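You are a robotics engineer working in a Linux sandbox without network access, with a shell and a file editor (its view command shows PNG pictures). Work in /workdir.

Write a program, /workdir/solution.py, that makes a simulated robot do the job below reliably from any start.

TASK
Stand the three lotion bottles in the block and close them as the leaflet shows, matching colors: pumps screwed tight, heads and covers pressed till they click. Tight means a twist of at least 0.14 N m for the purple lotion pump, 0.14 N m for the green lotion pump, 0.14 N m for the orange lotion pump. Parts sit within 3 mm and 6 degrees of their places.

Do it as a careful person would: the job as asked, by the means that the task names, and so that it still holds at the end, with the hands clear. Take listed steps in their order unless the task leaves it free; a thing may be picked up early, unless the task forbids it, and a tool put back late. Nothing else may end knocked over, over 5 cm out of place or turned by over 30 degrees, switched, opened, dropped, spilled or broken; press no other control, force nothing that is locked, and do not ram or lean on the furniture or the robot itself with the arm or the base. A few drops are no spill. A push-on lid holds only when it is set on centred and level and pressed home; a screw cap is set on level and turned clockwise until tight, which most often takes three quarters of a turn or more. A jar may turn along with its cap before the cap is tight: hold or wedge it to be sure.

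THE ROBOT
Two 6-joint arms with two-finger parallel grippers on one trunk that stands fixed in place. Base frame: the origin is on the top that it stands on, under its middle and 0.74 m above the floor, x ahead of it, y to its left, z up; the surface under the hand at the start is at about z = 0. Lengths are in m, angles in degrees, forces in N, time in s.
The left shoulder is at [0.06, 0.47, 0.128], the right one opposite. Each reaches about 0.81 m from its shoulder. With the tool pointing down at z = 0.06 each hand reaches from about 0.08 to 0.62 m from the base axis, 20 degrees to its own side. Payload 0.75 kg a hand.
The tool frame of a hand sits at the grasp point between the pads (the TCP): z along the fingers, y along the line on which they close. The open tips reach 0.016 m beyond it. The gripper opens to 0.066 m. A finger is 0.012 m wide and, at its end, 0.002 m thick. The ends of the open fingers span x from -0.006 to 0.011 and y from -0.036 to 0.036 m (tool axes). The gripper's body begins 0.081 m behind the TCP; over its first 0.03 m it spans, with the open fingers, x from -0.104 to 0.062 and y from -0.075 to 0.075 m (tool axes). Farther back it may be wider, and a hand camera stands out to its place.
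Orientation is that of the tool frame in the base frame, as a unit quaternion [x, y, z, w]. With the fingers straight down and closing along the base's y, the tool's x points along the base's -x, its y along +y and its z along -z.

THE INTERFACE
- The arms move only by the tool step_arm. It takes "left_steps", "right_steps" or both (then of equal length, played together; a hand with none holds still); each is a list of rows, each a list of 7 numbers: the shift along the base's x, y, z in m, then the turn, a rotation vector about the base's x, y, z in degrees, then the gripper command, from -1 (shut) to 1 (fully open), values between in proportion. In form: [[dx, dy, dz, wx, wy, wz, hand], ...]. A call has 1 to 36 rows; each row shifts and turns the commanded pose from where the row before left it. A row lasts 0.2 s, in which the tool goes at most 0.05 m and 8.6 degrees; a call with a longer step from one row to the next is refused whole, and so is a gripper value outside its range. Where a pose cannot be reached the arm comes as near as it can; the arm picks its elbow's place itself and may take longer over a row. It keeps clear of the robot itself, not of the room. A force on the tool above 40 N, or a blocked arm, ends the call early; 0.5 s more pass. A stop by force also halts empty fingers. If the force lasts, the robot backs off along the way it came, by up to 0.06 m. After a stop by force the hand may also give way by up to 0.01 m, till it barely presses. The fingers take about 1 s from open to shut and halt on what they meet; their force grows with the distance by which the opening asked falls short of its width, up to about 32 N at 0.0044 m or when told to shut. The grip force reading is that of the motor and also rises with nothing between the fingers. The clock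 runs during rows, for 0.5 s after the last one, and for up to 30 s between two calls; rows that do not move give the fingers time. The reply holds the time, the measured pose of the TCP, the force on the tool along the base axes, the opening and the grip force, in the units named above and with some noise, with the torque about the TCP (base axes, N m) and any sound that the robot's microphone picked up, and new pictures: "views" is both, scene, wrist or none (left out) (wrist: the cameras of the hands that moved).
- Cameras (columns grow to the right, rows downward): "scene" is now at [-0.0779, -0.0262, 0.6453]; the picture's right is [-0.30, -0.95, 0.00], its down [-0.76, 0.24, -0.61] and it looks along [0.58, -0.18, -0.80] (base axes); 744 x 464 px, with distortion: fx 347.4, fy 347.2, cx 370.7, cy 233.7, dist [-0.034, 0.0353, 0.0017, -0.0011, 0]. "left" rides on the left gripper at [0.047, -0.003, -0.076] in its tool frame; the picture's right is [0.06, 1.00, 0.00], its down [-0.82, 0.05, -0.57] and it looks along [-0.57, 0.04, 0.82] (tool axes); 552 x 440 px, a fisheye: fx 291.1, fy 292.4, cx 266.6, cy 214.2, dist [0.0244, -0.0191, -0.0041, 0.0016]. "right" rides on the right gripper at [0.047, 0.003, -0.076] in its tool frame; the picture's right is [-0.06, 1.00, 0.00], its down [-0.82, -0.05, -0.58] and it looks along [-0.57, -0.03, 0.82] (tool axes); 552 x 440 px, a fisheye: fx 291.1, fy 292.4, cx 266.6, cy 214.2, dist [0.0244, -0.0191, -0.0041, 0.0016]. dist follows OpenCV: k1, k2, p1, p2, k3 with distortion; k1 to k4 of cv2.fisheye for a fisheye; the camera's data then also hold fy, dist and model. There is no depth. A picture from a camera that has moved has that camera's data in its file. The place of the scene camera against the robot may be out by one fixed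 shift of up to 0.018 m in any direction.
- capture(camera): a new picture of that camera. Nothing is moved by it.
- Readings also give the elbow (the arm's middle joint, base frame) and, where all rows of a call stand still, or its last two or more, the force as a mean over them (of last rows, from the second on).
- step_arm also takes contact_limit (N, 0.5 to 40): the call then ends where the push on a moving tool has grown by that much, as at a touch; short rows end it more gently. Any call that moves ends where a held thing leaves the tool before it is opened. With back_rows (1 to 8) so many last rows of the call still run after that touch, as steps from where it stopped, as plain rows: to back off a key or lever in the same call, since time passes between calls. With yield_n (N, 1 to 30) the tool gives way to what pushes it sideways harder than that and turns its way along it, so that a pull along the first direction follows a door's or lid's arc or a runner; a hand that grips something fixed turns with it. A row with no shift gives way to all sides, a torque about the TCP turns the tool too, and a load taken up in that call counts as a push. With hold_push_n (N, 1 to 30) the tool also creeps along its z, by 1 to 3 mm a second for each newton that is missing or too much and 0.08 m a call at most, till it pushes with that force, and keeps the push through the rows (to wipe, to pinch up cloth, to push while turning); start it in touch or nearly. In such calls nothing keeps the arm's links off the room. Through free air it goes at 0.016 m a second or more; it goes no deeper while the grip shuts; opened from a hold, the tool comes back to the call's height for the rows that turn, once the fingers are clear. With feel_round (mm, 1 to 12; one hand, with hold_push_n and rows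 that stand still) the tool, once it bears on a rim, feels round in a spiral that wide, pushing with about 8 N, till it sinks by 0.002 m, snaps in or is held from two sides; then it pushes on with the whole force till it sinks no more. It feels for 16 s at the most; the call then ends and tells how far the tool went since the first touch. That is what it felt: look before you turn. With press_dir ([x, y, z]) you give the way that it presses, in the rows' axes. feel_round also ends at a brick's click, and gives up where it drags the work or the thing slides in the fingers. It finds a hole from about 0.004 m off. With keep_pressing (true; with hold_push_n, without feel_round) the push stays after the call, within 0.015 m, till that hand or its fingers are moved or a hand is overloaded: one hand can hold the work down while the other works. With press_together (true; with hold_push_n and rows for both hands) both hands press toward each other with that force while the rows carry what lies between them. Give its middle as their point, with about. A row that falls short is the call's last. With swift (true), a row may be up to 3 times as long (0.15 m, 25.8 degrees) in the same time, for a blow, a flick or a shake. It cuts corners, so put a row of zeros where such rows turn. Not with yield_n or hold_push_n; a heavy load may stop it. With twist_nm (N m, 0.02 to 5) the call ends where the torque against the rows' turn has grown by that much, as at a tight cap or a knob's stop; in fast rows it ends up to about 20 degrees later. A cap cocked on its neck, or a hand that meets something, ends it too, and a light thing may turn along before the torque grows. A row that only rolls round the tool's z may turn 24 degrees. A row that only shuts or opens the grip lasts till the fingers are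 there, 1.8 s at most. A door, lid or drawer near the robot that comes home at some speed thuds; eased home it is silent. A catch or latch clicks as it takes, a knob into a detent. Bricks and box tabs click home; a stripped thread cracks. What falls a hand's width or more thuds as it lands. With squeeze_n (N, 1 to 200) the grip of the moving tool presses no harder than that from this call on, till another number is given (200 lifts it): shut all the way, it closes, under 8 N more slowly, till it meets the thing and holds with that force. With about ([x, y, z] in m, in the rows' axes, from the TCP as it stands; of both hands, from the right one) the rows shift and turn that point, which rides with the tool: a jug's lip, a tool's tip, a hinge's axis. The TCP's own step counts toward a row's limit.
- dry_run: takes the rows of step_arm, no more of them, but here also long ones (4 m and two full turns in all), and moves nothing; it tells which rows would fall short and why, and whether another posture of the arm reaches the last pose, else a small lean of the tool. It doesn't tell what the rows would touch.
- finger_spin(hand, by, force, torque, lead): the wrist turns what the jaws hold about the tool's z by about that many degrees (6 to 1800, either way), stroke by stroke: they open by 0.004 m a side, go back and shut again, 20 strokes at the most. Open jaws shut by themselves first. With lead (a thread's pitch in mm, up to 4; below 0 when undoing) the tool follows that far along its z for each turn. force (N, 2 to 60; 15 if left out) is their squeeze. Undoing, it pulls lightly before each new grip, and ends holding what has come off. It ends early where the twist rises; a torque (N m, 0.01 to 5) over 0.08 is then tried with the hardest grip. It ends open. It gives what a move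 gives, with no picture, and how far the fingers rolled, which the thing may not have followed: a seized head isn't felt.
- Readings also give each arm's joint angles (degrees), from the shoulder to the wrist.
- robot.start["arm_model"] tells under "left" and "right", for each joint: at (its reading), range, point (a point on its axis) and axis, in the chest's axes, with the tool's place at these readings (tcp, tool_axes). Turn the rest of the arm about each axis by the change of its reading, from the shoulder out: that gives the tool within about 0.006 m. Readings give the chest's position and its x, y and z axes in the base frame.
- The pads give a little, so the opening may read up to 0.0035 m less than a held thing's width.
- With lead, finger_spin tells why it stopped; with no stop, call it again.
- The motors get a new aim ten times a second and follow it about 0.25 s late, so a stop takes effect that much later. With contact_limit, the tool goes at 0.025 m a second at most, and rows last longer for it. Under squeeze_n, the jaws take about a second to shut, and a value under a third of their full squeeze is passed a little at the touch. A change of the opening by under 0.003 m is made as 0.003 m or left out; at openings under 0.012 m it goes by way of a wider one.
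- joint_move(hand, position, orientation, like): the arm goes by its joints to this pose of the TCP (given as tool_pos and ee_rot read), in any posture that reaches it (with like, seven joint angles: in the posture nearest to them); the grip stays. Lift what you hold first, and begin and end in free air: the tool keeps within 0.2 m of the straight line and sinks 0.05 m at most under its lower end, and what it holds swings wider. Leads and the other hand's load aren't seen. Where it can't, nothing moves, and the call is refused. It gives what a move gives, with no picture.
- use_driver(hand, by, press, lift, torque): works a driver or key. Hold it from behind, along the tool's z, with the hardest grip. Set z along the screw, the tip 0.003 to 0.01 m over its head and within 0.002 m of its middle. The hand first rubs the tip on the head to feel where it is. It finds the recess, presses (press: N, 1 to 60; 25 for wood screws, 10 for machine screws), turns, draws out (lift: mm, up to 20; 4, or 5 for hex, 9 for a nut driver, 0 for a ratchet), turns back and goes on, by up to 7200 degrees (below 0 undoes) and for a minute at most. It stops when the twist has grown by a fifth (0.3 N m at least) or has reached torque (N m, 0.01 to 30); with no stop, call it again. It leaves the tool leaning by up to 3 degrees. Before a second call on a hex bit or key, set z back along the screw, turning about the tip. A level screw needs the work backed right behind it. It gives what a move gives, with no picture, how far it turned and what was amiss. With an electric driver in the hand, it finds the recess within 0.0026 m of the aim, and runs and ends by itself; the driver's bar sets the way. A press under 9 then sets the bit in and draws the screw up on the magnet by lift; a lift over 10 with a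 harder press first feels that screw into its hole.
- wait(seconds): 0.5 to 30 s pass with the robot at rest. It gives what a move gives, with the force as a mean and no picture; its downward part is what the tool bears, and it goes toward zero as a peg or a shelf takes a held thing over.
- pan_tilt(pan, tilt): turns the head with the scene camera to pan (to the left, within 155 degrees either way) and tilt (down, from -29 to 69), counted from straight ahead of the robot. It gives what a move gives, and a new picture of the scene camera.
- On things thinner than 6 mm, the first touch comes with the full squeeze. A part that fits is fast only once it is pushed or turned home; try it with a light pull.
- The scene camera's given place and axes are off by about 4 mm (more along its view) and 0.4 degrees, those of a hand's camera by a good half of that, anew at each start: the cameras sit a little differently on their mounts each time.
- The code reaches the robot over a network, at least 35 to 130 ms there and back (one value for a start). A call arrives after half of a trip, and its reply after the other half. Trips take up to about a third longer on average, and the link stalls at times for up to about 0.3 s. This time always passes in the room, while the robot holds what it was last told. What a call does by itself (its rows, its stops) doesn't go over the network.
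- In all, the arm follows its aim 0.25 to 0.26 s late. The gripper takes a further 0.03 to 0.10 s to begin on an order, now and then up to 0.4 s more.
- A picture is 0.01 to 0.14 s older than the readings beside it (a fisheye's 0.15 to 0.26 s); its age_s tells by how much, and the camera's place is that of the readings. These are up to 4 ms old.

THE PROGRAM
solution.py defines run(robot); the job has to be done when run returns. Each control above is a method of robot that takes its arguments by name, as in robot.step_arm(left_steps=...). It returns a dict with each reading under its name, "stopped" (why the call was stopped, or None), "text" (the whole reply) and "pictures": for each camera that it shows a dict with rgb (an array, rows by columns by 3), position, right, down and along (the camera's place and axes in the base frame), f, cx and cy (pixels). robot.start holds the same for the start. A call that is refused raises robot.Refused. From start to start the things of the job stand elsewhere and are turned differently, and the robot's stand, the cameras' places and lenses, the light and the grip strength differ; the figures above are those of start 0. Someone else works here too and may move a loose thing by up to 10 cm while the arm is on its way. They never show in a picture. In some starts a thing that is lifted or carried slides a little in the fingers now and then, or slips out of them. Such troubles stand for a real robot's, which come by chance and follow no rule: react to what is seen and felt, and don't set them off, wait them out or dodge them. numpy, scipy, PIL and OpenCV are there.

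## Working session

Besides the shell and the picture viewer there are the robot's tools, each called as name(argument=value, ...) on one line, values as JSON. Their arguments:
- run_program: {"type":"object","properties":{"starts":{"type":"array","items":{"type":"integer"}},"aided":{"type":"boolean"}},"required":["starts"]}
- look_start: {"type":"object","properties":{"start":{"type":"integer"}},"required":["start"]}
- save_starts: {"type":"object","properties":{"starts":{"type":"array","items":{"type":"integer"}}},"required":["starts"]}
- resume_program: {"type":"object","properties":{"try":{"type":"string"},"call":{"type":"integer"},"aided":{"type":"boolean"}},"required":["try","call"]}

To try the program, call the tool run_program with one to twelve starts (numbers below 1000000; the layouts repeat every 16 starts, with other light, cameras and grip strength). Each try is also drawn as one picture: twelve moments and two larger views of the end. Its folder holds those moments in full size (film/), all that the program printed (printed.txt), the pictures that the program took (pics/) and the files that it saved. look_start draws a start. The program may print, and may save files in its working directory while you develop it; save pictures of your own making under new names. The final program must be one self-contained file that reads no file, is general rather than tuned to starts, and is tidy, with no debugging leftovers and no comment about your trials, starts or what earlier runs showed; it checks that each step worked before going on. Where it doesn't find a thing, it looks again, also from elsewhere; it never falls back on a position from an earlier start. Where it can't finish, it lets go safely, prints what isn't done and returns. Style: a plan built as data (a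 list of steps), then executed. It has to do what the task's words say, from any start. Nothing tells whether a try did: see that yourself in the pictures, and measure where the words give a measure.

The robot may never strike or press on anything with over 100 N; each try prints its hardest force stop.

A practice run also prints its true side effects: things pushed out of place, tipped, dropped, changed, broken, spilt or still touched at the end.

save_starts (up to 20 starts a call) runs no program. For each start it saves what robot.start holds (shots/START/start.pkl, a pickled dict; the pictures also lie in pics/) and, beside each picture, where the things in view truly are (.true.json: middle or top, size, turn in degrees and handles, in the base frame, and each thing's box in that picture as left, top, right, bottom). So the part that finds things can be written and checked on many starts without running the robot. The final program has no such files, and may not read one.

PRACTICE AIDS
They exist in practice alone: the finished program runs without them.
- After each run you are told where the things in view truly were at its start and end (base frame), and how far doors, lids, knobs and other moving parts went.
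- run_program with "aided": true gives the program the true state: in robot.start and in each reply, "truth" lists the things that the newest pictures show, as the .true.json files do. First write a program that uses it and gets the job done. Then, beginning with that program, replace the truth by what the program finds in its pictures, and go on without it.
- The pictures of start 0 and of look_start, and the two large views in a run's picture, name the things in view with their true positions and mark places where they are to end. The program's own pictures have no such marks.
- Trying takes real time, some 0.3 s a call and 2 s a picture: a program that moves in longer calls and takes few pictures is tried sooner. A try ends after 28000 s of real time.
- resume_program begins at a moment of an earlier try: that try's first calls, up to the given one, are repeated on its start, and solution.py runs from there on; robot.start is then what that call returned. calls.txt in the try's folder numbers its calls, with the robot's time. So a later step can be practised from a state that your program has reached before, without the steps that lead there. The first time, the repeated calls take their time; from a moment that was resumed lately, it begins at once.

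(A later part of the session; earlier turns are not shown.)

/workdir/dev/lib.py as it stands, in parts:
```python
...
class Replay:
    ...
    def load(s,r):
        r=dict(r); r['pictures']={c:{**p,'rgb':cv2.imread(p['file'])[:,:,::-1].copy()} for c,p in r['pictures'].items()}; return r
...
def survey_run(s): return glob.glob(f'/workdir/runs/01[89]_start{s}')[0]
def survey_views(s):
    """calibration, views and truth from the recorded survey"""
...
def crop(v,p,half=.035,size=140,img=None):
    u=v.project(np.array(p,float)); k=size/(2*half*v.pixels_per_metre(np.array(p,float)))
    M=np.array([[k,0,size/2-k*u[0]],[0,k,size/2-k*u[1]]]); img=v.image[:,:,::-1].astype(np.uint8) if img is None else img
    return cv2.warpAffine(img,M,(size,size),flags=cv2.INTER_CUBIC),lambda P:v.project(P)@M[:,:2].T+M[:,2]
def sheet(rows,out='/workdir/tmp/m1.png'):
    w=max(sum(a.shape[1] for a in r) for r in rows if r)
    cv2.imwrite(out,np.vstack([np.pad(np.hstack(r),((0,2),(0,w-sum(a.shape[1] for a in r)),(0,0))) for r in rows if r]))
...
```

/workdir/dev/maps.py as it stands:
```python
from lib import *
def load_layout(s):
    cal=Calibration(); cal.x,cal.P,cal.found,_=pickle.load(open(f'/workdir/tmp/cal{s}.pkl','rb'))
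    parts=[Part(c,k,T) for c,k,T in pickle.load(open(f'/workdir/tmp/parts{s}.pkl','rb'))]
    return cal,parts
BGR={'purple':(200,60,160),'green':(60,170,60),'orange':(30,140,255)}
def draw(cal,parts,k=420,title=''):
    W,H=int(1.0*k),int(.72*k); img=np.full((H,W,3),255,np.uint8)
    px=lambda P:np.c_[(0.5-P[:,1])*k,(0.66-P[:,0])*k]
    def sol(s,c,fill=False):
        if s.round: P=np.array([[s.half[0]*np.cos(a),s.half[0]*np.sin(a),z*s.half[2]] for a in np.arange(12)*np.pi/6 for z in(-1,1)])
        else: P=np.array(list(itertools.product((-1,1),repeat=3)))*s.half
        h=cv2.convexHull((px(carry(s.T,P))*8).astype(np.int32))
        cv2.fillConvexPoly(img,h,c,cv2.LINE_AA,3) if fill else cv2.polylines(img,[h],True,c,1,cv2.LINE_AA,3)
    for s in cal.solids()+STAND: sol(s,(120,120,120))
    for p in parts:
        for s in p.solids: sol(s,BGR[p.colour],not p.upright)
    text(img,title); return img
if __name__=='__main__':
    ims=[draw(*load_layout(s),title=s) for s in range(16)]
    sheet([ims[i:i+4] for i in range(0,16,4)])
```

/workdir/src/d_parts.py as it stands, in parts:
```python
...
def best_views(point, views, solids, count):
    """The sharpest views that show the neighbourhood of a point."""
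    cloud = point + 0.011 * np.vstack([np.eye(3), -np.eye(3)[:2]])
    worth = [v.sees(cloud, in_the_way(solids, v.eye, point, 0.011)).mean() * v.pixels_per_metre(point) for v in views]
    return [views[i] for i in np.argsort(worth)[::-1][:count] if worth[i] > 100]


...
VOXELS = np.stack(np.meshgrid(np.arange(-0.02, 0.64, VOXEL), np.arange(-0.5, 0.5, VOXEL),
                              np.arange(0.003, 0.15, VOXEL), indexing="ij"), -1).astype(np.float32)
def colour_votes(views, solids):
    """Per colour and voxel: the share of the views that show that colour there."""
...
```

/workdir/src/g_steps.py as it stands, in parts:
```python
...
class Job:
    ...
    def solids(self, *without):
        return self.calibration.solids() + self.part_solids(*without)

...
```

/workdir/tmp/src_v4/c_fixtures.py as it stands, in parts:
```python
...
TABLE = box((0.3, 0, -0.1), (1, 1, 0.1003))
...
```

View /workdir/tmp/m1.png

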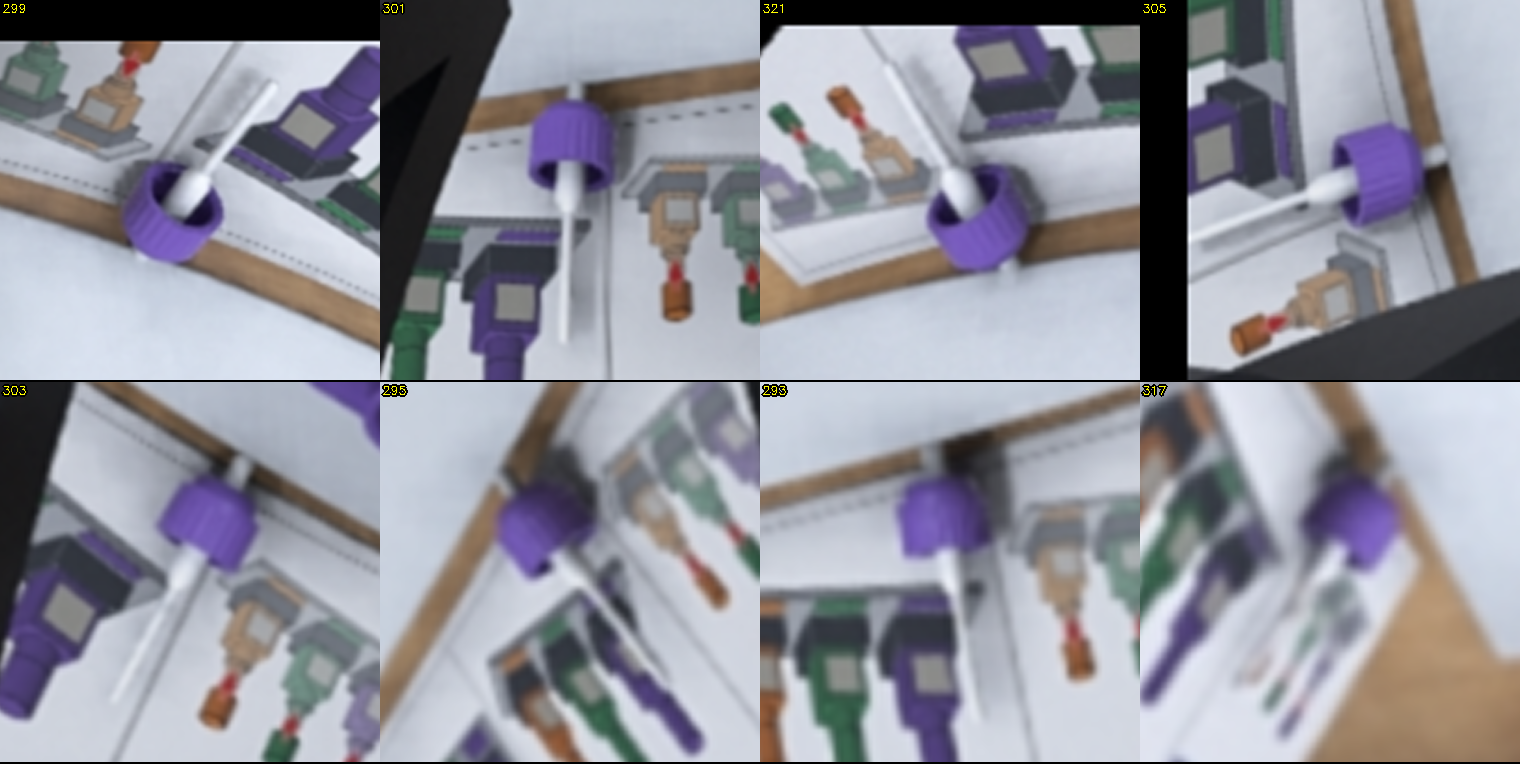

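View /workdir/tmp/m2.png

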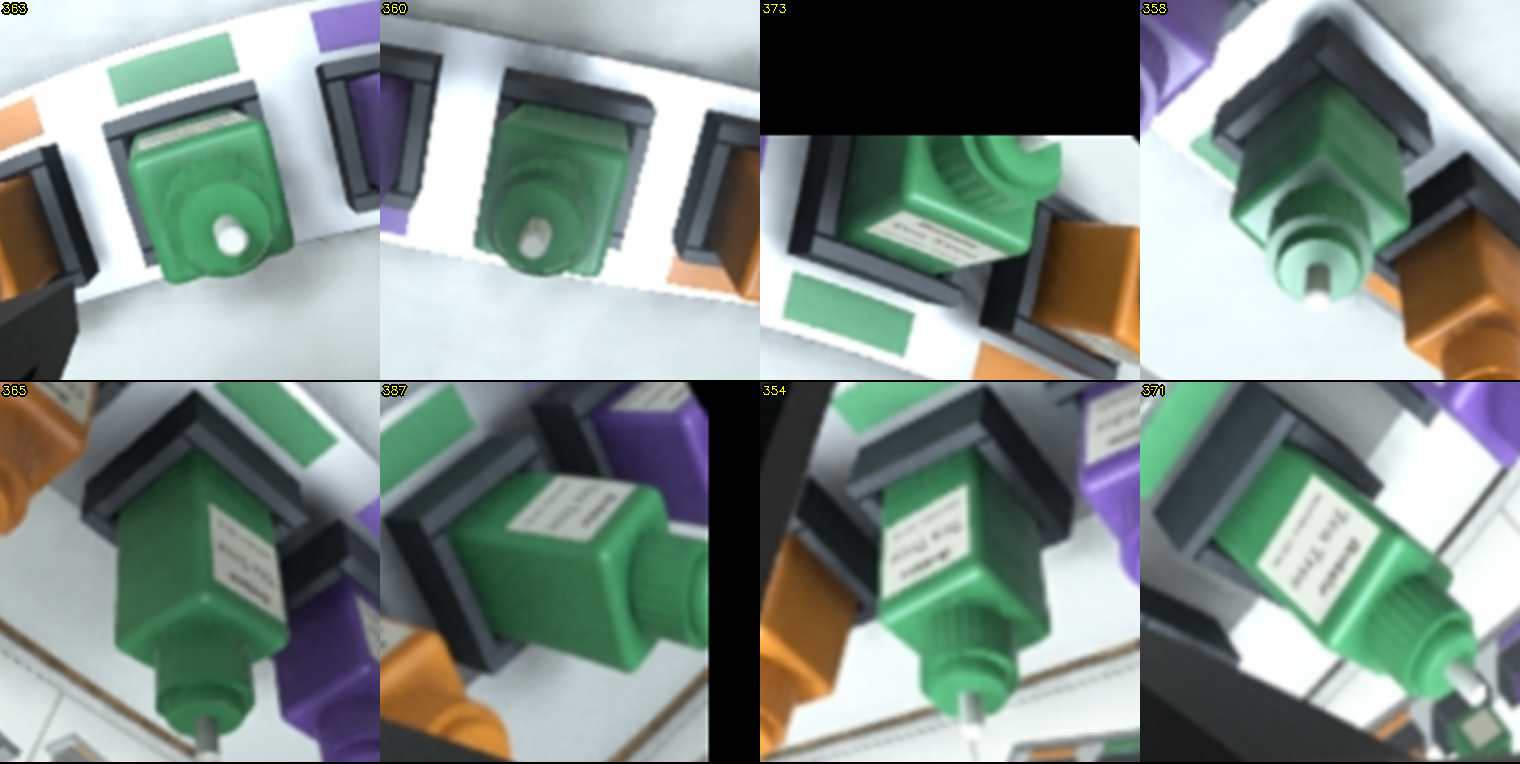

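```bash
cd /workdir/dev && python3 - <<'E'
from lib import *
for s in range(16):
    log=pickle.load(open(survey_run(s)+'/log.pkl','rb')); T={}
    for n,kw,r in log:
        for t in r.get('truth') or []: T[t['name']]=t
    b=T['white prep board']['centre']
    print(s,b[:2],[(n,np.round(np.array(t['centre'])-[b[0],b[1],0],3).tolist(),t.get('yaw'),t.get('size') if s==0 else '') for n,t in T.items() if not any(w in n for w in('lotion','pump','board','block','rack','leaflet'))])
E
```

```text
0 [0.326, -0.01] [('guest towel', [-0.03, -0.493, 0.019], None, None)]
1 [0.326, 0.09] [('guest towel', [-0.03, -0.493, 0.019], None, '')]
2 [0.326, 0.09] [('guest towel', [-0.03, -0.493, 0.019], None, '')]
3 [0.326, 0.14] [('guest towel', [-0.03, -0.493, 0.019], None, '')]
4 [0.326, 0.09] [('guest towel', [-0.03, -0.493, 0.019], None, '')]
5 [0.326, 0.09] [('guest towel', [-0.03, -0.493, 0.019], None, '')]
6 [0.326, 0.09] [('guest towel', [-0.03, -0.493, 0.019], None, '')]
7 [0.326, 0.09] [('guest towel', [-0.03, -0.493, 0.019], None, '')]
8 [0.326, 0.09] [('guest towel', [-0.03, -0.493, 0.019], None, '')]
9 [0.326, 0.09] [('guest towel', [-0.03, -0.493, 0.019], None, '')]
10 [0.319, -0.002] [('guest towel', [-0.023, -0.501, 0.019], None, '')]
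11 [0.326, 0.09] [('guest towel', [-0.03, -0.493, 0.019], None, '')]
12 [0.326, -0.01] [('guest towel', [-0.03, -0.493, 0.019], None, '')]
13 [0.326, 0.09] [('guest towel', [-0.03, -0.493, 0.019], None, '')]
14 [0.326, 0.09] [('guest towel', [-0.03, -0.493, 0.019], None, '')]
15 [0.326, 0.09] [('guest towel', [-0.03, -0.493, 0.019], None, '')]
```

```bash
cd /workdir/dev && cat > t55.py <<'E'
from maps import *
ims=[];pics=[]
for s in (5,13,2):
    cal,views,truth=survey_views(s); _,parts=load_layout(s); votes=colour_votes(views,[TABLE,*cal.solids()]); v=np.max(list(votes.values()),0)
    lab,n=ndimage.label(v>.5)
    for k,sl in enumerate(ndimage.find_objects(lab),1):
        P=VOXELS[lab==k]
        if len(P)>250: print(s,len(P),P.min(0)*1e3,P.max(0)*1e3,np.percentile(P,[3,97],axis=0).ravel()*1e3)
    h=((v>.5)*VOXELS[...,2]).max(2); im=cv2.applyColorMap((np.clip(h/.1,0,1)*255).astype(np.uint8)[::-1,::-1],cv2.COLORMAP_JET); ims.append(cv2.resize(im,None,fx=2.5,fy=2.5,interpolation=0))
    c=truth['guest towel']['c']+[0,.08,0]; v=best_views(c,views,[],2); pics+=[crop(x,c,.12,250)[0] for x in v]; print(c)
sheet([ims,pics])
E
python3 t55.py
```

```text
5 1490 [230. 255.  13.] [280. 335. 113.] [235. 265.  13. 275. 330.  98.]
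5 281 [ 360. -200.   13.] [ 390. -170.   58.] [ 360. -195.   13.  385. -170.   56.]
5 1198 [415. 125.  13.] [470. 175. 103.] [420. 130.  13. 465. 165.  93.]
5 2152 [415. 260.   8.] [500. 360. 113.] [425. 270.  13. 485. 345.  98.]
5 327 [ 435. -300.    3.] [ 470. -250.   53.] [ 435. -295.    3.  465. -255.   43.]
[ 0.3  -0.33  0.02]
13 1089 [210. 220.  13.] [250. 285.  98.] [210.  225.   13.  245.  276.8  93. ]
13 268 [ 300. -245.   13.] [ 330. -210.   63.] [ 300.   -240.     13.    325.   -215.     57.95]
13 1686 [310. 235.  13.] [375. 325. 103.] [320. 240.  13. 365. 305.  93.]
13 1430 [410. 175.  13.] [475. 235. 103.] [415. 180.  13. 465. 225.  93.]
[ 0.3  -0.32  0.02]
2 1140 [215. 225.  13.] [260. 290. 103.] [220. 230.  13. 255. 280.  88.]
2 266 [ 285. -250.    8.] [ 315. -220.   58.] [ 290. -250.   13.  315. -220.   53.]
2 1224 [405. 140.  13.] [465. 190. 103.] [415. 140.  13. 460. 180.  93.]
2 992 [435.  50.   8.] [495. 100. 108.] [435.  55.  23. 485. 100.  98.]
[ 0.3  -0.32  0.02]
```

View /workdir/tmp/m1.png

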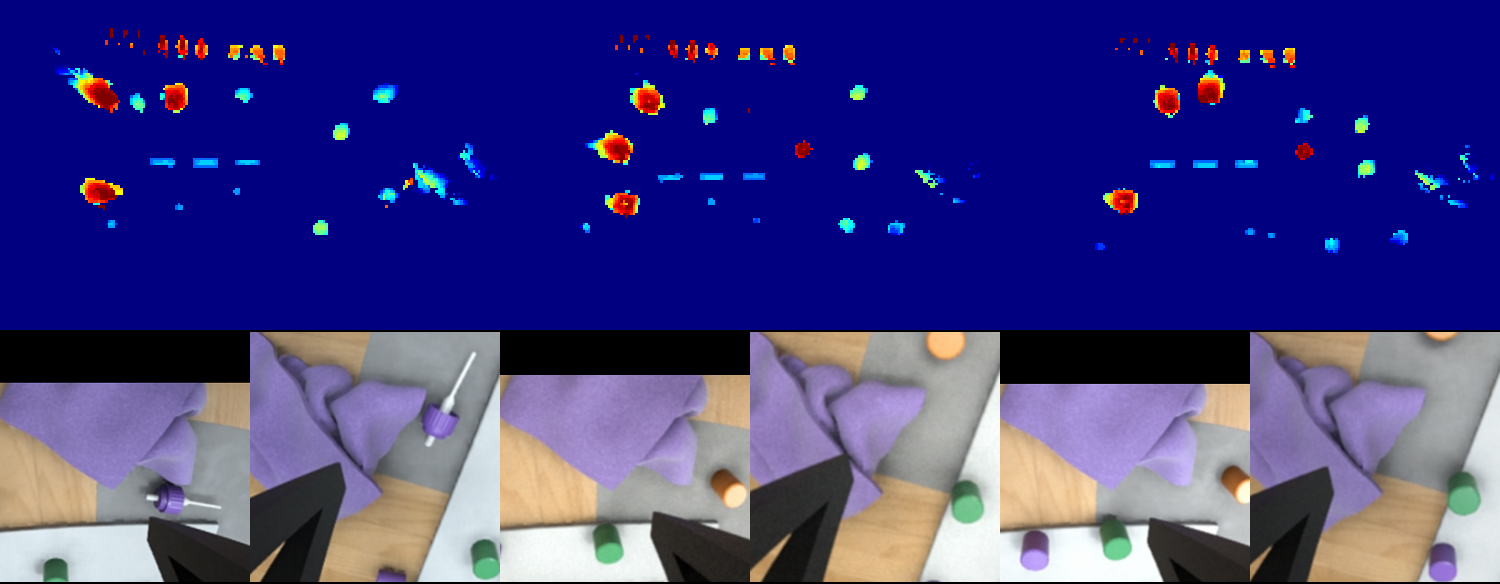

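```bash
cd /workdir && wc -l src/*.py dev/notes.py dev/tail.py && cat build.sh && cat src/a_math.py src/b_camera.py
```

```text
   140 src/a_math.py
   177 src/b_camera.py
   315 src/c_fixtures.py
   315 src/d_parts.py
   176 src/e_arm.py
   369 src/f_plan.py
   516 src/g_steps.py
    36 dev/notes.py
    46 dev/tail.py
  2090 total
#!/bin/bash
# build.sh [final]
cd /workdir; cat src/[a-g]_*.py > solution.py
[ "$1" = final ] || cat dev/notes.py dev/tail.py >> solution.py
python3 -m py_compile solution.py && wc -l solution.py
"""Stands three lotion bottles in their block and closes them with pump, head and cover."""
import contextlib
import functools
import itertools
from dataclasses import dataclass

import cv2
import numpy as np
from scipy import ndimage
from scipy.spatial.transform import Rotation

# ---------------------------------------------------------------- poses (4 x 4 matrices; m, rad)

DEG = np.pi / 180
X, Y, Z = np.eye(3)


def rot(vector):
    return cv2.Rodrigues(np.asarray(vector, float))[0]


def rotvec(matrix):
    return Rotation.from_matrix(matrix).as_rotvec()


def pose(place=(0, 0, 0), turn=None):
    T = np.eye(4)
    T[:3, 3] = place
    if turn is not None:
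        T[:3, :3] = turn
    return T


def inv(T):
    return pose(-T[:3, 3] @ T[:3, :3], T[:3, :3].T)


def carry(T, points):
    return np.asarray(points, float) @ T[:3, :3].T + T[:3, 3]


def carry_each(T, point):
    return T[..., :3, :3] @ point + T[..., :3, 3]


def shifted(T, by):
    return pose(T[:3, 3] + by, T[:3, :3])


def nudged(T, twist):
    """T turned about its own origin by twist[:3] and shifted by twist[3:], in outer axes."""
    return pose(T[:3, 3] + twist[3:], rot(twist[:3]) @ T[:3, :3])


def twist_between(A, B):
    return np.r_[rotvec(B[:3, :3] @ A[:3, :3].T), B[:3, 3] - A[:3, 3]]


def norm(v):
    return np.sqrt(np.einsum("...i,...i", v, v))


def unit(v):
    return v / (norm(v)[..., None] + 1e-12)


def wrap(angle):
    return (angle + np.pi) % (2 * np.pi) - np.pi


def turn_onto(a, b):
    """The shortest rotation that takes direction a to direction b."""
    axis = np.cross(a, b)
    if norm(axis) < 1e-9:
        axis = np.cross(a, X if abs(a[0]) < 0.9 else Y) * 1e-9
    return rot(unit(axis * 1e6) * np.arctan2(norm(axis), a @ b))


def downward(yaw, lean=0.0):
    """Tool axes with the fingers down, leaning by `lean` toward the heading `yaw`."""
    return rot(Z * yaw) @ rot(Y * (np.pi - lean))


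# ---------------------------------------------------------------- arm kinematics

HANDS = ("left", "right")
SIDE = {"left": -1.0, "right": 1.0}
SHOULDER = {h: np.array([0.06, -0.47 * s, 0.1279]) for h, s in SIDE.items()}
UPPER_ARM, FOREARM, HAND_LENGTH = np.hypot(0.3, 0.06), 0.3, 0.1997
CRANK = np.arctan2(0.06, 0.3)


def chain(hand, q):
    """Shoulder, elbow and wrist, the six joint axes and the tool pose at joint angles q."""
    s = SIDE[hand]
    waist = rot(Z * s * q[0])
    forearm = waist @ rot(Y * (q[1] + q[2]))
    rolled = forearm @ rot(Z * s * q[3])
    tool = rolled @ rot(Y * q[4]) @ rot(Z * s * q[5])
    elbow = SHOULDER[hand] + UPPER_ARM * waist @ [np.sin(q[1] + CRANK), 0, np.cos(q[1] + CRANK)]
    wrist = elbow + FOREARM * forearm[:, 2]
    points = np.array([SHOULDER[hand], SHOULDER[hand], elbow, wrist, wrist, wrist])
    axes = np.array([s * Z, waist[:, 1], waist[:, 1], s * forearm[:, 2], rolled[:, 1], s * tool[:, 2]])
    return points, axes, pose(wrist + HAND_LENGTH * tool[:, 2], tool)


def forward(hand, q):
    return chain(hand, q)[2]


def jacobian(hand, q):
    """Rows: the tool's turn, then its shift, for each joint (columns)."""
    points, axes, T = chain(hand, q)
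    return np.c_[axes, np.cross(axes, T[:3, 3] - points)].T


def inverse(hand, T, flipped=False):
    """Joint angles for one tool pose or a stack of them; NaN where out of reach."""
    s = SIDE[hand]
    R = T[..., :3, :3]
    w = T[..., :3, 3] - HAND_LENGTH * R[..., 2] - SHOULDER[hand]
    d = np.where(norm(w) < UPPER_ARM + FOREARM - 1e-4, np.maximum(norm(w), 0.01), np.nan)
    heading = np.arctan2(w[..., 1], w[..., 0])
    slope = np.arctan2(norm(w[..., :2]), w[..., 2])
    upper = slope - np.arccos((UPPER_ARM ** 2 + d * d - FOREARM ** 2) / (2 * UPPER_ARM * d)) - CRANK
    fore = slope + np.arccos((FOREARM ** 2 + d * d - UPPER_ARM ** 2) / (2 * FOREARM * d))
    ch, sh, cf, sf = np.cos(heading), np.sin(heading), np.cos(fore), np.sin(fore)
    back = np.stack([ch * cf, sh * cf, -sf, -sh, ch, 0 * ch, ch * sf, sh * sf, cf], -1)
    M = back.reshape(R.shape) @ R
    k = -1.0 if flipped else 1.0
    return np.stack([s * heading, upper, fore - upper,
                     s * np.arctan2(k * M[..., 1, 2], k * M[..., 0, 2]),
                     k * np.arccos(np.clip(M[..., 2, 2], -1, 1)),
                     s * np.arctan2(k * M[..., 2, 1], -k * M[..., 2, 0])], -1)


def inverse_near(hand, T, like):
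    both = [inverse(hand, T, flipped) for flipped in (False, True)]
    return min(both, key=lambda q: np.abs(q - like).sum())


# ---------------------------------------------------------------- solids

@dataclass
class Solid:
    """A box, or a cylinder along its z, given by its pose and half sizes."""
    T: np.ndarray
    half: np.ndarray
    round: bool = False
    colour: str = None

    def placed(self, T, colour=None):
        return Solid(T @ self.T, self.half, self.round, colour)

    def distance(self, points):
        p = np.abs((points - self.T[:3, 3]) @ self.T[:3, :3])
        if self.round:
            d = [norm(p[..., :2]) - self.half[0], p[..., 2] - self.half[2]]
        else:
            d = [p[..., i] - self.half[i] for i in range(3)]
        return np.sqrt(sum(np.maximum(x, 0) ** 2 for x in d)) + np.minimum(functools.reduce(np.maximum, d), 0)

    def hides(self, eye, points):
        """Which sight lines from the eye to the points pass through the solid."""
        a = (eye - self.T[:3, 3]) @ self.T[:3, :3]
        d = (points - eye) @ self.T[:3, :3] + 1e-12
        half = self.half - 0.0004
        near, far = (-half * np.sign(d) - a) / d, (half * np.sign(d) - a) / d
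        if self.round:
            square = (d[:, :2] ** 2).sum(1)
            middle = -d[:, :2] @ a[:2] / square
            reach = middle ** 2 - (a[:2] @ a[:2] - half[0] ** 2) / square
            reach = np.sign(reach) * np.sqrt(np.abs(reach))
            near[:, :2], far[:, :2] = (middle - reach)[:, None], (middle + reach)[:, None]
        near, far = near.max(1), far.min(1)
        return (near < far) & (far > 0) & (near < 1)


def box(middle, half):
    return Solid(pose(middle), np.array(half, float))


def cylinder(radius, low, high):
    return Solid(pose((0, 0, (low + high) / 2)), np.array([radius, radius, (high - low) / 2]), True)


def in_the_way(solids, eye, middle, radius):
    """The solids that may hide something within the radius of a point."""
    line = np.linspace(middle, eye, int(norm(eye - middle) / 0.01) + 2)
    return [s for s in solids if s.distance(line).min() < radius + 0.005]


# ---------------------------------------------------------------- pictures

COLOURS = ("purple", "green", "orange")
HUES = {"purple": (264, 16, (0.10, 0.22, 0.30, 0.38)), "green": (138, 20, (0.10, 0.18, 0.24, 0.33)),
        "orange": (27, 8, (0.12, 0.25, 0.48, 0.60))}
FINGER_SECTIONS = ((0.016, -0.002, 0.008, 0.0, 0.003), (0.0, -0.006, 0.011, 0.001, 0.010),
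                   (-0.025, -0.016, 0.018, 0.003, 0.021), (-0.040, -0.022, 0.022, 0.004, 0.026),
                   (-0.048, -0.026, 0.029, 0.005, 0.028), (-0.058, -0.027, 0.026, 0.005, 0.029),
                   (-0.075, -0.026, 0.022, 0.005, 0.040))


def sample(image, uv):
    """Bilinear lookup at an array of pixel positions."""
    flat = uv.reshape(-1, 2).astype(np.float32)
    padded = np.vstack([flat, np.zeros((256 - len(flat) % 256, 2), np.float32)]).reshape(-1, 256, 2)
    values = cv2.remap(image, padded, None, cv2.INTER_LINEAR, borderMode=cv2.BORDER_REPLICATE)
    return values.reshape((-1,) + image.shape[2:])[:len(flat)].reshape(uv.shape[:-1] + image.shape[2:])


def ramp(value, low, high):
    return np.clip((value - low) / (high - low), 0, 1)


class View:
    """A picture with its lens and the camera's pose T."""

    def __init__(self, camera, picture, q=None):
        self.camera, self.q = camera, q
        self.fisheye, self.dist = picture["model"] == "fisheye", picture["dist"]
        self.focal = np.array([picture["f"], picture["fy"]])
        self.centre = np.array([picture["cx"], picture["cy"]])
        u, _, vt = np.linalg.svd(np.array([picture["right"], picture["down"], picture["along"]], float).T)
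        self.T = self.read = pose(picture["position"], u @ vt)
        self.image = cv2.GaussianBlur(picture["rgb"].astype(np.float32), (0, 0), 0.7)
        self.usable = np.zeros(self.image.shape[:2], bool)
        self.usable[4:-4, 4:-4] = True
        if self.fisheye:
            rows, columns = np.indices(self.usable.shape)
            self.usable &= np.hypot(columns - self.centre[0], rows - self.centre[1]) < 1.04 * self.focal[0]
        self.framed, self.screens = self.usable.copy(), []

    @property
    def eye(self):
        return self.T[:3, 3]

    def lens(self, p):
        """Pixels of points given in the camera's axes."""
        d = self.dist
        if self.fisheye:
            r = np.hypot(p[..., 0], p[..., 1]) + 1e-12
            angle = np.arctan2(r, p[..., 2])
            a2 = np.minimum(angle * angle, 2.0)
            xy = p[..., :2] * (angle * (1 + a2 * (d[0] + a2 * (d[1] + a2 * (d[2] + a2 * d[3])))) / r)[..., None]
        else:
            xy = np.clip(p[..., :2] / np.maximum(p[..., 2:], 1e-6), -3, 3)
            r2 = (xy * xy).sum(-1, keepdims=True)
            skew = np.array([d[3], d[2]])
            xy = xy * (1 + r2 * (d[0] + r2 * (d[1] + r2 * d[4])) + 2 * (xy @ skew)[..., None]) + r2 * skew
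        return xy * self.focal + self.centre

    def project(self, points):
        return self.lens((points - self.eye) @ self.T[:3, :3])

    def pixels_per_metre(self, point):
        return self.focal[0] / norm(point - self.eye)

    def at(self, image, uv):
        rows, columns = image.shape[:2]
        return image[np.clip(uv[..., 1] + 0.5, 0, rows - 1).astype(int),
                     np.clip(uv[..., 0] + 0.5, 0, columns - 1).astype(int)]

    def sees(self, points, solids=()):
        seen = self.at(self.usable, self.project(points))
        for solid in (*self.screens, *solids):
            seen[seen] = ~solid.hides(self.eye, points[seen])
        return seen

    def gradient(self, points, normals):
        """How far each point's image moves along its image normal per metre of shift."""
        moved = self.project(points[:, None] + 1e-5 * np.eye(3)) - self.project(points)[:, None]
        return (moved * normals[:, None]).sum(2) / 1e-5

    def mask_fingers(self, tool, width):
        mask = np.zeros(self.usable.shape, np.uint8)
        for side in (-1, 1):
            rings = np.array([[[x, side * (width / 2 + y), z] for x in np.linspace(x0, x1, 5) for y in (y0, y1)]
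                              for z, x0, x1, y0, y1 in FINGER_SECTIONS])
            uv = self.project(carry(tool, rings)).astype(np.int32)
            for pair in zip(uv, uv[1:]):
                cv2.fillConvexPoly(mask, cv2.convexHull(np.vstack(pair)), 1)
        gap = cv2.distanceTransform(1 - mask, cv2.DIST_L2, 3)
        black = (self.image.max(2) < 60) & (np.ptp(self.image, 2) < 14) & (gap < 22)
        dark = cv2.dilate(black.astype(np.uint8), np.ones((5, 5)))
        self.usable = self.framed & (gap > 5) & (dark == 0)

    def find_colours(self, white):
        """Per pixel and colour: how surely it belongs to a thing of that colour, 0 to 255."""
        self.white = white.astype(np.float32)
        hue, saturation, value = cv2.split(cv2.cvtColor(self.image / self.white, cv2.COLOR_RGB2HSV))
        saturation = saturation * value / (value + 3)
        self.tint = {}
        for colour, (middle, span, levels) in HUES.items():
            fit = ramp(np.abs(hue - middle), span + 12, span) * np.interp(saturation, levels, (0, 0.3, 0.3, 1))
            self.tint[colour] = (255 * fit).astype(np.uint8)

    def tint_at(self, colour, uv):
        return sample(self.tint[colour], uv) / 255.0


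def edge_offsets(view, uv, normals, reach, weigh):
    """The strongest edge on each search line: its offset in pixels and its strength."""
    steps = np.arange(-reach - 1, reach + 1.01, 0.5)
    line = uv[:, None] + steps[:, None] * normals[:, None]
    along = 1.2 * normals[:, None, ::-1] * [1, -1]
    profile = (sample(view.image, line - along) + sample(view.image, line) + sample(view.image, line + along)) / 3
    change, steps, line = profile[:, 2:] - profile[:, :-2], steps[1:-1], line[:, 1:-1]
    size = norm(change) / np.sqrt(3)
    score = np.zeros_like(size)
    score[:, 1:-1] = (size[:, 1:-1] >= size[:, :-2]) & (size[:, 1:-1] > size[:, 2:])
    score *= weigh(line, change, size) * np.exp(-0.5 * (steps / (0.8 * reach)) ** 2)
    rows, best = np.arange(len(uv)), np.clip(score.argmax(1), 1, len(steps) - 2)
    a, b, c = (size[rows, best + k] for k in (-1, 0, 1))
    offsets = steps[best] + 0.5 * np.clip(0.5 * (a - c) / (a - 2 * b + c - 1e-9), -0.5, 0.5)
    return offsets, score[rows, best] * np.exp(0.5 * (steps[best] / (0.8 * reach)) ** 2)
```

```bash
cd /workdir && cat src/d_parts.py
```

```text
# ---------------------------------------------------------------- the parts

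@dataclass
class Shape:
    """A kind of part. Its z points up when it is assembled; a bottle's label looks along -x."""
    coloured: list
    pale: list
    grips: list  # height on the axis, reach of the finger tips beyond it, width; the first serves to assemble
    squeeze: float = 200
    weight: float = 0.0

    def __post_init__(self):
        self.solids = self.coloured + self.pale
        self.half, self.round = self.coloured[0].half, self.coloured[0].round
        self.edges = np.vstack([np.insert(solid_edges(s), 13, i, 1) for i, s in enumerate(self.solids)])
        self.balls = self.edges[::3, [0, 1, 2, 12]]
        self.radius = norm(self.balls).max()
        self.bottom, self.top = (self.edges[:, 2] - self.edges[:, 12]).min(), (self.edges[:, 2] + self.edges[:, 12]).max()


def solid_edges(solid):
    """Samples of the lines that can outline a solid: point, tangent, both faces' normals, rounding."""
    r, _, h = solid.half
    sides, low, high = (24, 0.0005, min(0.001, r / 4)) if solid.round else (4, 0.004, 0.004)
    rows, count = [], max(2, round(h / 0.002))
    for k in range(sides):
        out, along = rot(Z * 2 * np.pi * k / sides).T[:2]
        beside = rot(Z * 2 * np.pi / sides) @ out
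        corner = (r - low) * (unit(out + beside) if solid.round else out + beside)
        rows += [[*corner + z * Z, *Z, *out, *beside, low] for z in (h - high) * ((2 * np.arange(count) + 1) / count - 1)]
        for end, bevel in ((-1, low), (1, high)) if r > 0.005 or k % 2 == 0 else ():
            rows += [[*(r - bevel) * (out + s * along) + end * (h - bevel) * Z, *along, *out, *end * Z, bevel]
                     for s in ([0] if solid.round else np.linspace(-0.9, 0.9, 9))]
    rows = np.array(rows)
    return np.c_[carry(solid.T, rows[:, :3]), rows[:, 3:]]


SHAPES = {
    "bottle": Shape([box((0, 0, 0), (0.021, 0.021, 0.035)), cylinder(0.0113, 0.035, 0.0502)], [],
                    [(0.011, 0.010, 0.042)], squeeze=22, weight=1.25),
    "pump": Shape([cylinder(0.015, -0.00925, 0.0096), cylinder(0.0118, 0.0096, 0.01525)],
                  [cylinder(0.0034, 0.01525, 0.02775), cylinder(0.0048, -0.0255, -0.00925),
                   cylinder(0.0018, -0.06725, -0.0255)],
                  [(0.0, 0.006, 0.030), (0.0245, 0.006, 0.007), (-0.021, 0.007, 0.010), (-0.04, 0.007, 0.004),
                   (-0.058, 0.007, 0.004)]),
    "head": Shape([cylinder(0.0085, -0.0085, 0.0085)], [], [(0.0005, 0.0043, 0.017)]),
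    "cover": Shape([cylinder(0.015, -0.017, 0.017)], [], [(0.002, 0.008, 0.030)]),
}
FLIP = pose(turn=rot(X * np.pi))


@dataclass(eq=False)
class Part:
    colour: str
    kind: str
    T: np.ndarray = None
    quality: float = 0.0
    failures: int = 0
    done: bool = False

    def __str__(self):
        return f"{self.colour} {self.kind}"

    @property
    def shape(self):
        return SHAPES[self.kind]

    @property
    def middle(self):
        return self.T[:3, 3]

    @property
    def upright(self):
        return self.T[2, 2] > np.cos(15 * DEG)

    @property
    def solids(self):
        if self.T is None:
            return []
        return [s.placed(self.T, self.colour) for s in self.shape.coloured] + [s.placed(self.T) for s in self.shape.pale]


def outline(part, T, view, solids):
    """The part's visible edge samples: point, tangent, outward, paleness, whether its colour is on both sides."""
    shape, eye, edges = part.shape, carry(inv(T), view.eye), part.shape.edges
    sight = unit(eye - edges[:, :3])
    first, second = (sight * edges[:, 6:9]).sum(1), (sight * edges[:, 9:12]).sum(1)
    pale, sharp = edges[:, 13] >= len(shape.coloured), (edges[:, 6:9] * edges[:, 9:12]).sum(1) < 0.5
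    within = sharp & (np.minimum(first, second) > 0.2) & ~pale
    chosen = within | ((first > 0) != (second > 0))
    edges, within, pale, sight = edges[chosen], within[chosen], pale[chosen], sight[chosen]
    between, across = unit(edges[:, 6:9] + edges[:, 9:12]), unit(np.cross(edges[:, 3:6], sight))
    outward = np.where(within[:, None], between, across * np.sign((across * between).sum(1, keepdims=True)))
    points, seen = edges[:, :3] + edges[:, 12:13] * outward, np.ones(len(edges), bool)
    for i, solid in enumerate(shape.solids if len(shape.solids) > 1 else []):
        seen &= ~solid.hides(eye, points) | (edges[:, 13] == i)
        if i < len(shape.coloured):
            within |= solid.hides(eye, points + 0.001 * outward - 0.1 * sight) & (edges[:, 13] != i)
    rows = place_edges(np.c_[points, edges[:, 3:6], outward, pale, within, edges[:, 11:]][seen], T)
    rows = rows[view.sees(rows[:, :3] + 0.0015 * unit(view.eye - rows[:, :3]), solids)]
    beyond = rows[:, :3] + 0.001 * rows[:, 6:9]
    for solid in (s for s in solids if s.colour == part.colour):
        rows[solid.hides(view.eye, 2 * beyond - view.eye), 10] = 1
    return rows


def measure(part, T, view, solids, reach):
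    """Searches for the part's edges: Jacobian by its twist, offsets (m), strength, resolution, edges."""
    edges = outline(part, T, view, solids)
    if len(edges) < 6:
        return None
    uv, normals = image_normals(view, edges)
    scale, pale, within = view.pixels_per_metre(T[:3, 3]), edges[:, 9:10] > 0, edges[:, 10:11] > 0

    def weigh(line, change, size):
        inner, outer = (view.tint_at(part.colour, line + k * normals[:, None]) for k in (-1.7, 1.7))
        border = np.maximum(inner - outer, 0) + 0.5 * np.minimum(inner, 0.3) * (outer < 0.5)
        rim = np.maximum(np.where(change.sum(2) < 0, 0.5, 0.2), within * (outer - inner))
        trust = np.where(pale, rim, np.where(within, 0.4 * ramp(np.maximum(inner, outer), 0, 0.3), border))
        return trust * np.minimum(size / 12, 1) * (1 + size / 100) * view.at(view.usable, line)

    offsets, strength = edge_offsets(view, uv, normals, max(2, round(reach * scale)), weigh)
    g = view.gradient(edges[:, :3], normals)
    size = norm(g)
    g = g / size[:, None]
    return np.c_[np.cross(edges[:, :3] - T[:3, 3], g), g], offsets / size, np.minimum(strength, 1), size, edges


def spread(turn, shift, axes=np.eye(3)):
    """The information matrix of a twist with these deviations (degrees, m) along the given axes."""
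    sigma = np.r_[np.broadcast_to(turn, 3) * DEG, np.broadcast_to(shift, 3)]
    both = np.kron(np.eye(2), axes)
    return both @ np.diag(sigma ** -2) @ both.T


def fit(part, T, views, solids, prior, reaches=(0.005, 0.004, 0.003, 0.002, 0.0015, 0.001)):
    """Fits the part's outline to the views, from T. Returns the pose and how well it fits, 0 to 1."""
    start, quality = T, 0.0
    alike = [s for s in solids if s.colour == part.colour and s.distance(T[:3, 3]) < 0.12]
    others = [s for s in solids if s.colour != part.colour]
    hiding = [alike + in_the_way(others, view.eye, T[:3, 3], part.shape.radius + reaches[0]) for view in views]
    for reach in reaches:
        found = [m for view, screens in zip(views, hiding) if (m := measure(part, T, view, screens, reach))]
        if not found:
            return T, 0.0
        J, offsets, strength, scale, edges = (np.concatenate(column) for column in zip(*found))
        width, step, gone = 0.4 * reach + 0.5 / scale, np.zeros(6), twist_between(start, T)
        for _ in range(4):
            miss = offsets - J @ step
            w = strength / (1 + (miss / width) ** 2) ** 2 / (2 * width) ** 2
            step += np.linalg.solve(J.T @ (J * w[:, None]) + prior, J.T @ (w * miss) - prior @ (gone + step))
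        T = nudged(T, step)
        met = np.exp(-0.5 * ((offsets - J @ step) / (0.0003 + 0.2 * reach + 0.4 / scale)) ** 2) * strength
        worth = np.array([1, 0.4, 0.8])[edges[:, 9:11].sum(1).astype(int)] * np.minimum(scale, 1500)
        quality = float(met @ np.minimum(scale, 1500) / (worth.sum() + 4000))
    return T, quality


def best_views(point, views, solids, count):
    """The sharpest views that show the neighbourhood of a point."""
    cloud = point + 0.011 * np.vstack([np.eye(3), -np.eye(3)[:2]])
    worth = [v.sees(cloud, in_the_way(solids, v.eye, point, 0.011)).mean() * v.pixels_per_metre(point) for v in views]
    return [views[i] for i in np.argsort(worth)[::-1][:count] if worth[i] > 100]


def face_colours(T, points, normal, view, solids):
    """The colours at points on a face of a part and this view's worth, which is 0 if it sees them badly."""
    points = carry(T, points)
    facing = unit(view.eye - points.mean(0)) @ T[:3, :3] @ normal
    if facing < 0.25 or not view.sees(points, in_the_way(solids, view.eye, T[:3, 3], 0.04)).all():
        return None, 0.0
    return sample(view.image, view.project(points)), facing ** 2 * view.pixels_per_metre(T[:3, 3]) / 1000


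def label_sign(part, T, view, solids):
    """Above 0 if the face along -x of T shows the white label over its coloured foot; and the view's worth."""
    points = [[-0.021, y, z] for z in (0.003, 0.009, 0.015, -0.014, -0.018, -0.022) for y in (-0.009, 0, 0.009)]
    colours, worth = face_colours(T, points, -X, view, solids)
    if not worth:
        return 0.0, 0.0
    label, foot = (np.median(c / c.mean(1, keepdims=True), 0) / view.white - 1 for c in np.split(colours + 1, 2))
    return 4 * (0.55 - label @ foot / (foot @ foot + 1e-6)), worth


def bore_sign(part, T, view, solids):
    """Above 0 if the end along -z of T is a hollow, unevenly dark, and not a flat face; and the view's worth."""
    points = [rot(Z * k * np.pi / 6) @ [r, 0, -1] * part.shape.half for r in (0.2, 0.45, 0.7) for k in range(12)]
    colours, worth = face_colours(T, points, -Z, view, solids)
    if not worth:
        return 0.0, 0.0
    dark, bright = np.percentile(colours.max(1), [10, 85]) + 2
    body = np.percentile(sample(view.image, view.project(carry(T, 0.7 * part.shape.balls[:, :3]))).max(1), 70) + 2
    return 4 * np.log(bright / dark / 1.3) + 2 * np.log(0.35 * body / dark), worth


def orient(part, views, solids):
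    """Turns the part's frame to its label or open end. Returns how clear the choice was."""
    if part.kind == "pump":
        return 1.0
    if part.kind == "bottle":
        options, sign = [part.T @ pose(turn=rot(Z * k * np.pi / 2)) for k in range(4)], label_sign
    else:
        options, sign = [part.T, part.T @ FLIP], bore_sign
    signs, worths = np.array([[sign(part, T, view, solids) for view in views] for T in options]).transpose(2, 0, 1)
    scores = (np.clip(signs, -1, 1) * worths).sum(1) / (worths.sum(1) + 0.15)
    part.T = options[scores.argmax()]
    return float(np.diff(np.sort(scores))[-1])


VOXEL = 0.005
VOXELS = np.stack(np.meshgrid(np.arange(-0.02, 0.64, VOXEL), np.arange(-0.5, 0.5, VOXEL),
                              np.arange(0.003, 0.15, VOXEL), indexing="ij"), -1).astype(np.float32)


def colour_votes(views, solids):
    """Per colour and voxel: the share of the views that show that colour there."""
    points = VOXELS.reshape(-1, 3)
    hits = np.zeros(len(points), np.float32)
    for view in views:
        strong = (np.max(list(view.tint.values()), 0) > 100) & view.usable
        for i in range(0, len(points), 50000):
            hits[i:i + 50000] += view.at(strong, view.project(points[i:i + 50000]))
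    index = np.nonzero(hits >= 2)[0]
    for solid in solids:
        index = index[solid.distance(points[index]) > 0.002]
    tints, weights = np.zeros((2, len(COLOURS), len(index)))
    for view in views:
        uv = view.project(points[index])
        weight = view.sees(points[index], solids) * np.minimum(view.pixels_per_metre(points[index]) / 1000, 1)
        tint = np.array([view.tint_at(colour, uv) for colour in COLOURS])
        tints += weight * tint
        weights += weight * (1 - 0.8 * (tint.max(0) - tint))
    votes = np.zeros((len(COLOURS), len(points)), np.float32)
    votes[:, index] = ramp(tints / (weights + 0.35), 0.35, 0.75)
    return dict(zip(COLOURS, votes.reshape(-1, *VOXELS.shape[:3])))


def blobs(votes, size, count):
    """The middles of the clearest lumps of about this size in the votes."""
    inner, outer = (ndimage.gaussian_filter(votes, k * size / VOXEL, mode="constant") for k in (0.27, 0.6))
    score = inner - outer
    peaks = np.argwhere((score == ndimage.maximum_filter(score, 5)) & (score > 0.05))
    return [VOXELS[tuple(p)].astype(float) for p in sorted(peaks, key=lambda p: -score[tuple(p)])[:count]]


def support_height(point, solids):
    """The height of the first surface below a point."""
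    line = np.linspace(point, point * [1, 1, 0], 200)
    inside = np.min([s.distance(line) for s in solids], 0) < 0
    return line[inside.argmax(), 2] if inside.any() else 0.0


def resting_poses(part, middle, floor):
    """The ways in which the part may stand or lie near a point, to start a fit from."""
    turns = {"bottle": 8, "pump": 16}.get(part.kind, 4)
    options = [rot(Z * yaw * DEG) for yaw in ((0, 30, 60) if part.kind == "bottle" else (0,))]
    options += [rot(Z * k * np.pi / max(turns / 2, 4)) @ rot(Y * np.pi / 2) for k in range(turns)]
    if part.kind == "pump":
        options += [rot(Z * k * np.pi / 4) @ rot(Y * slope * DEG) for k in range(8) for slope in (78, 123)]
    for R in options:
        height = np.abs(R[2]) @ part.shape.half if abs(R[2, 2]) > 0.9 else part.shape.half[0]
        yield pose(np.r_[middle[:2] - 0.003 * R[:2, 2] * (len(part.shape.solids) > 1), floor + height], R)


def fit_near(part, middle, views, solids):
    """The best pose of the part around a point, in any posture, and its quality."""
    views = best_views(middle, views, solids, 6)
    fits = [fit(part, T, views[:4], solids, spread((1, 1, 6), (0.01, 0.01, 0.0006)), (0.007, 0.005, 0.003))
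            for T in resting_poses(part, middle, support_height(middle, solids))]
    fits = [fit(part, T, views, solids, spread(10, 0.01), (0.003, 0.002, 0.0015, 0.001))
            for T, _ in sorted(fits, key=lambda f: -f[1])[:4]]
    return max(fits, key=lambda f: f[1])


def rests(part, T, solids):
    """Whether the part at T lies on something, neither floating nor sunk in."""
    balls = part.shape.balls
    points = carry(T, balls[:, :3])
    gaps = np.min([s.distance(points) for s in solids], 0) - balls[:, 3]
    lowered = np.min([s.distance(points - 0.003 * Z) for s in solids], 0) - balls[:, 3]
    return ((lowered < 0.001) & (lowered < gaps - 0.002)).any() and np.percentile(gaps, 3) > -0.003


def candidates(part, seat, middles, views, solids):
    """Poses of the part with their qualities: on its seat, around each of the middles, askew on its seat."""
    seat_views = best_views(seat[:3, 3], views, solids, 6)

    def from_seat(rise, turn):
        T, quality = fit(part, seat @ pose(rise * Z, rot(turn * 9 * DEG)), seat_views, solids, spread(8, 0.005))
        return T, quality * (quality > 0.5)

    yield from_seat(0, 0 * Z)
    for middle in middles:
        T, quality = fit_near(part, middle, views, solids)
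        yield T, quality * (1 if rests(part, T, solids) else 0.6)
    yield from itertools.starmap(from_seat, itertools.product((0.005, 0.014, 0.024), (0 * Z, X, -X, Y, -Y)))


def find_parts(seats, views, solids):
    """Finds each part on its seat or anywhere on the table; where one is not found, its pose is None."""
    votes, solids = colour_votes(views, solids), [TABLE, *solids]
    sizes = {"bottle": 0.05, "cover": 0.03, "pump": 0.026, "head": 0.017}
    for kind, size in sizes.items():
        for part in (p for p in seats if p.kind == kind):
            part.T, part.quality = None, 0.0
            for T, quality in candidates(part, seats[part], blobs(votes[part.colour], size, 6), views, solids):
                if quality > max(part.quality, 0.3):
                    part.T, part.quality = T, quality
                if part.quality > 0.65:
                    break
            for solid in part.solids:
                votes[part.colour][solid.distance(VOXELS) < 0.005] = 0
            solids += part.solids
```

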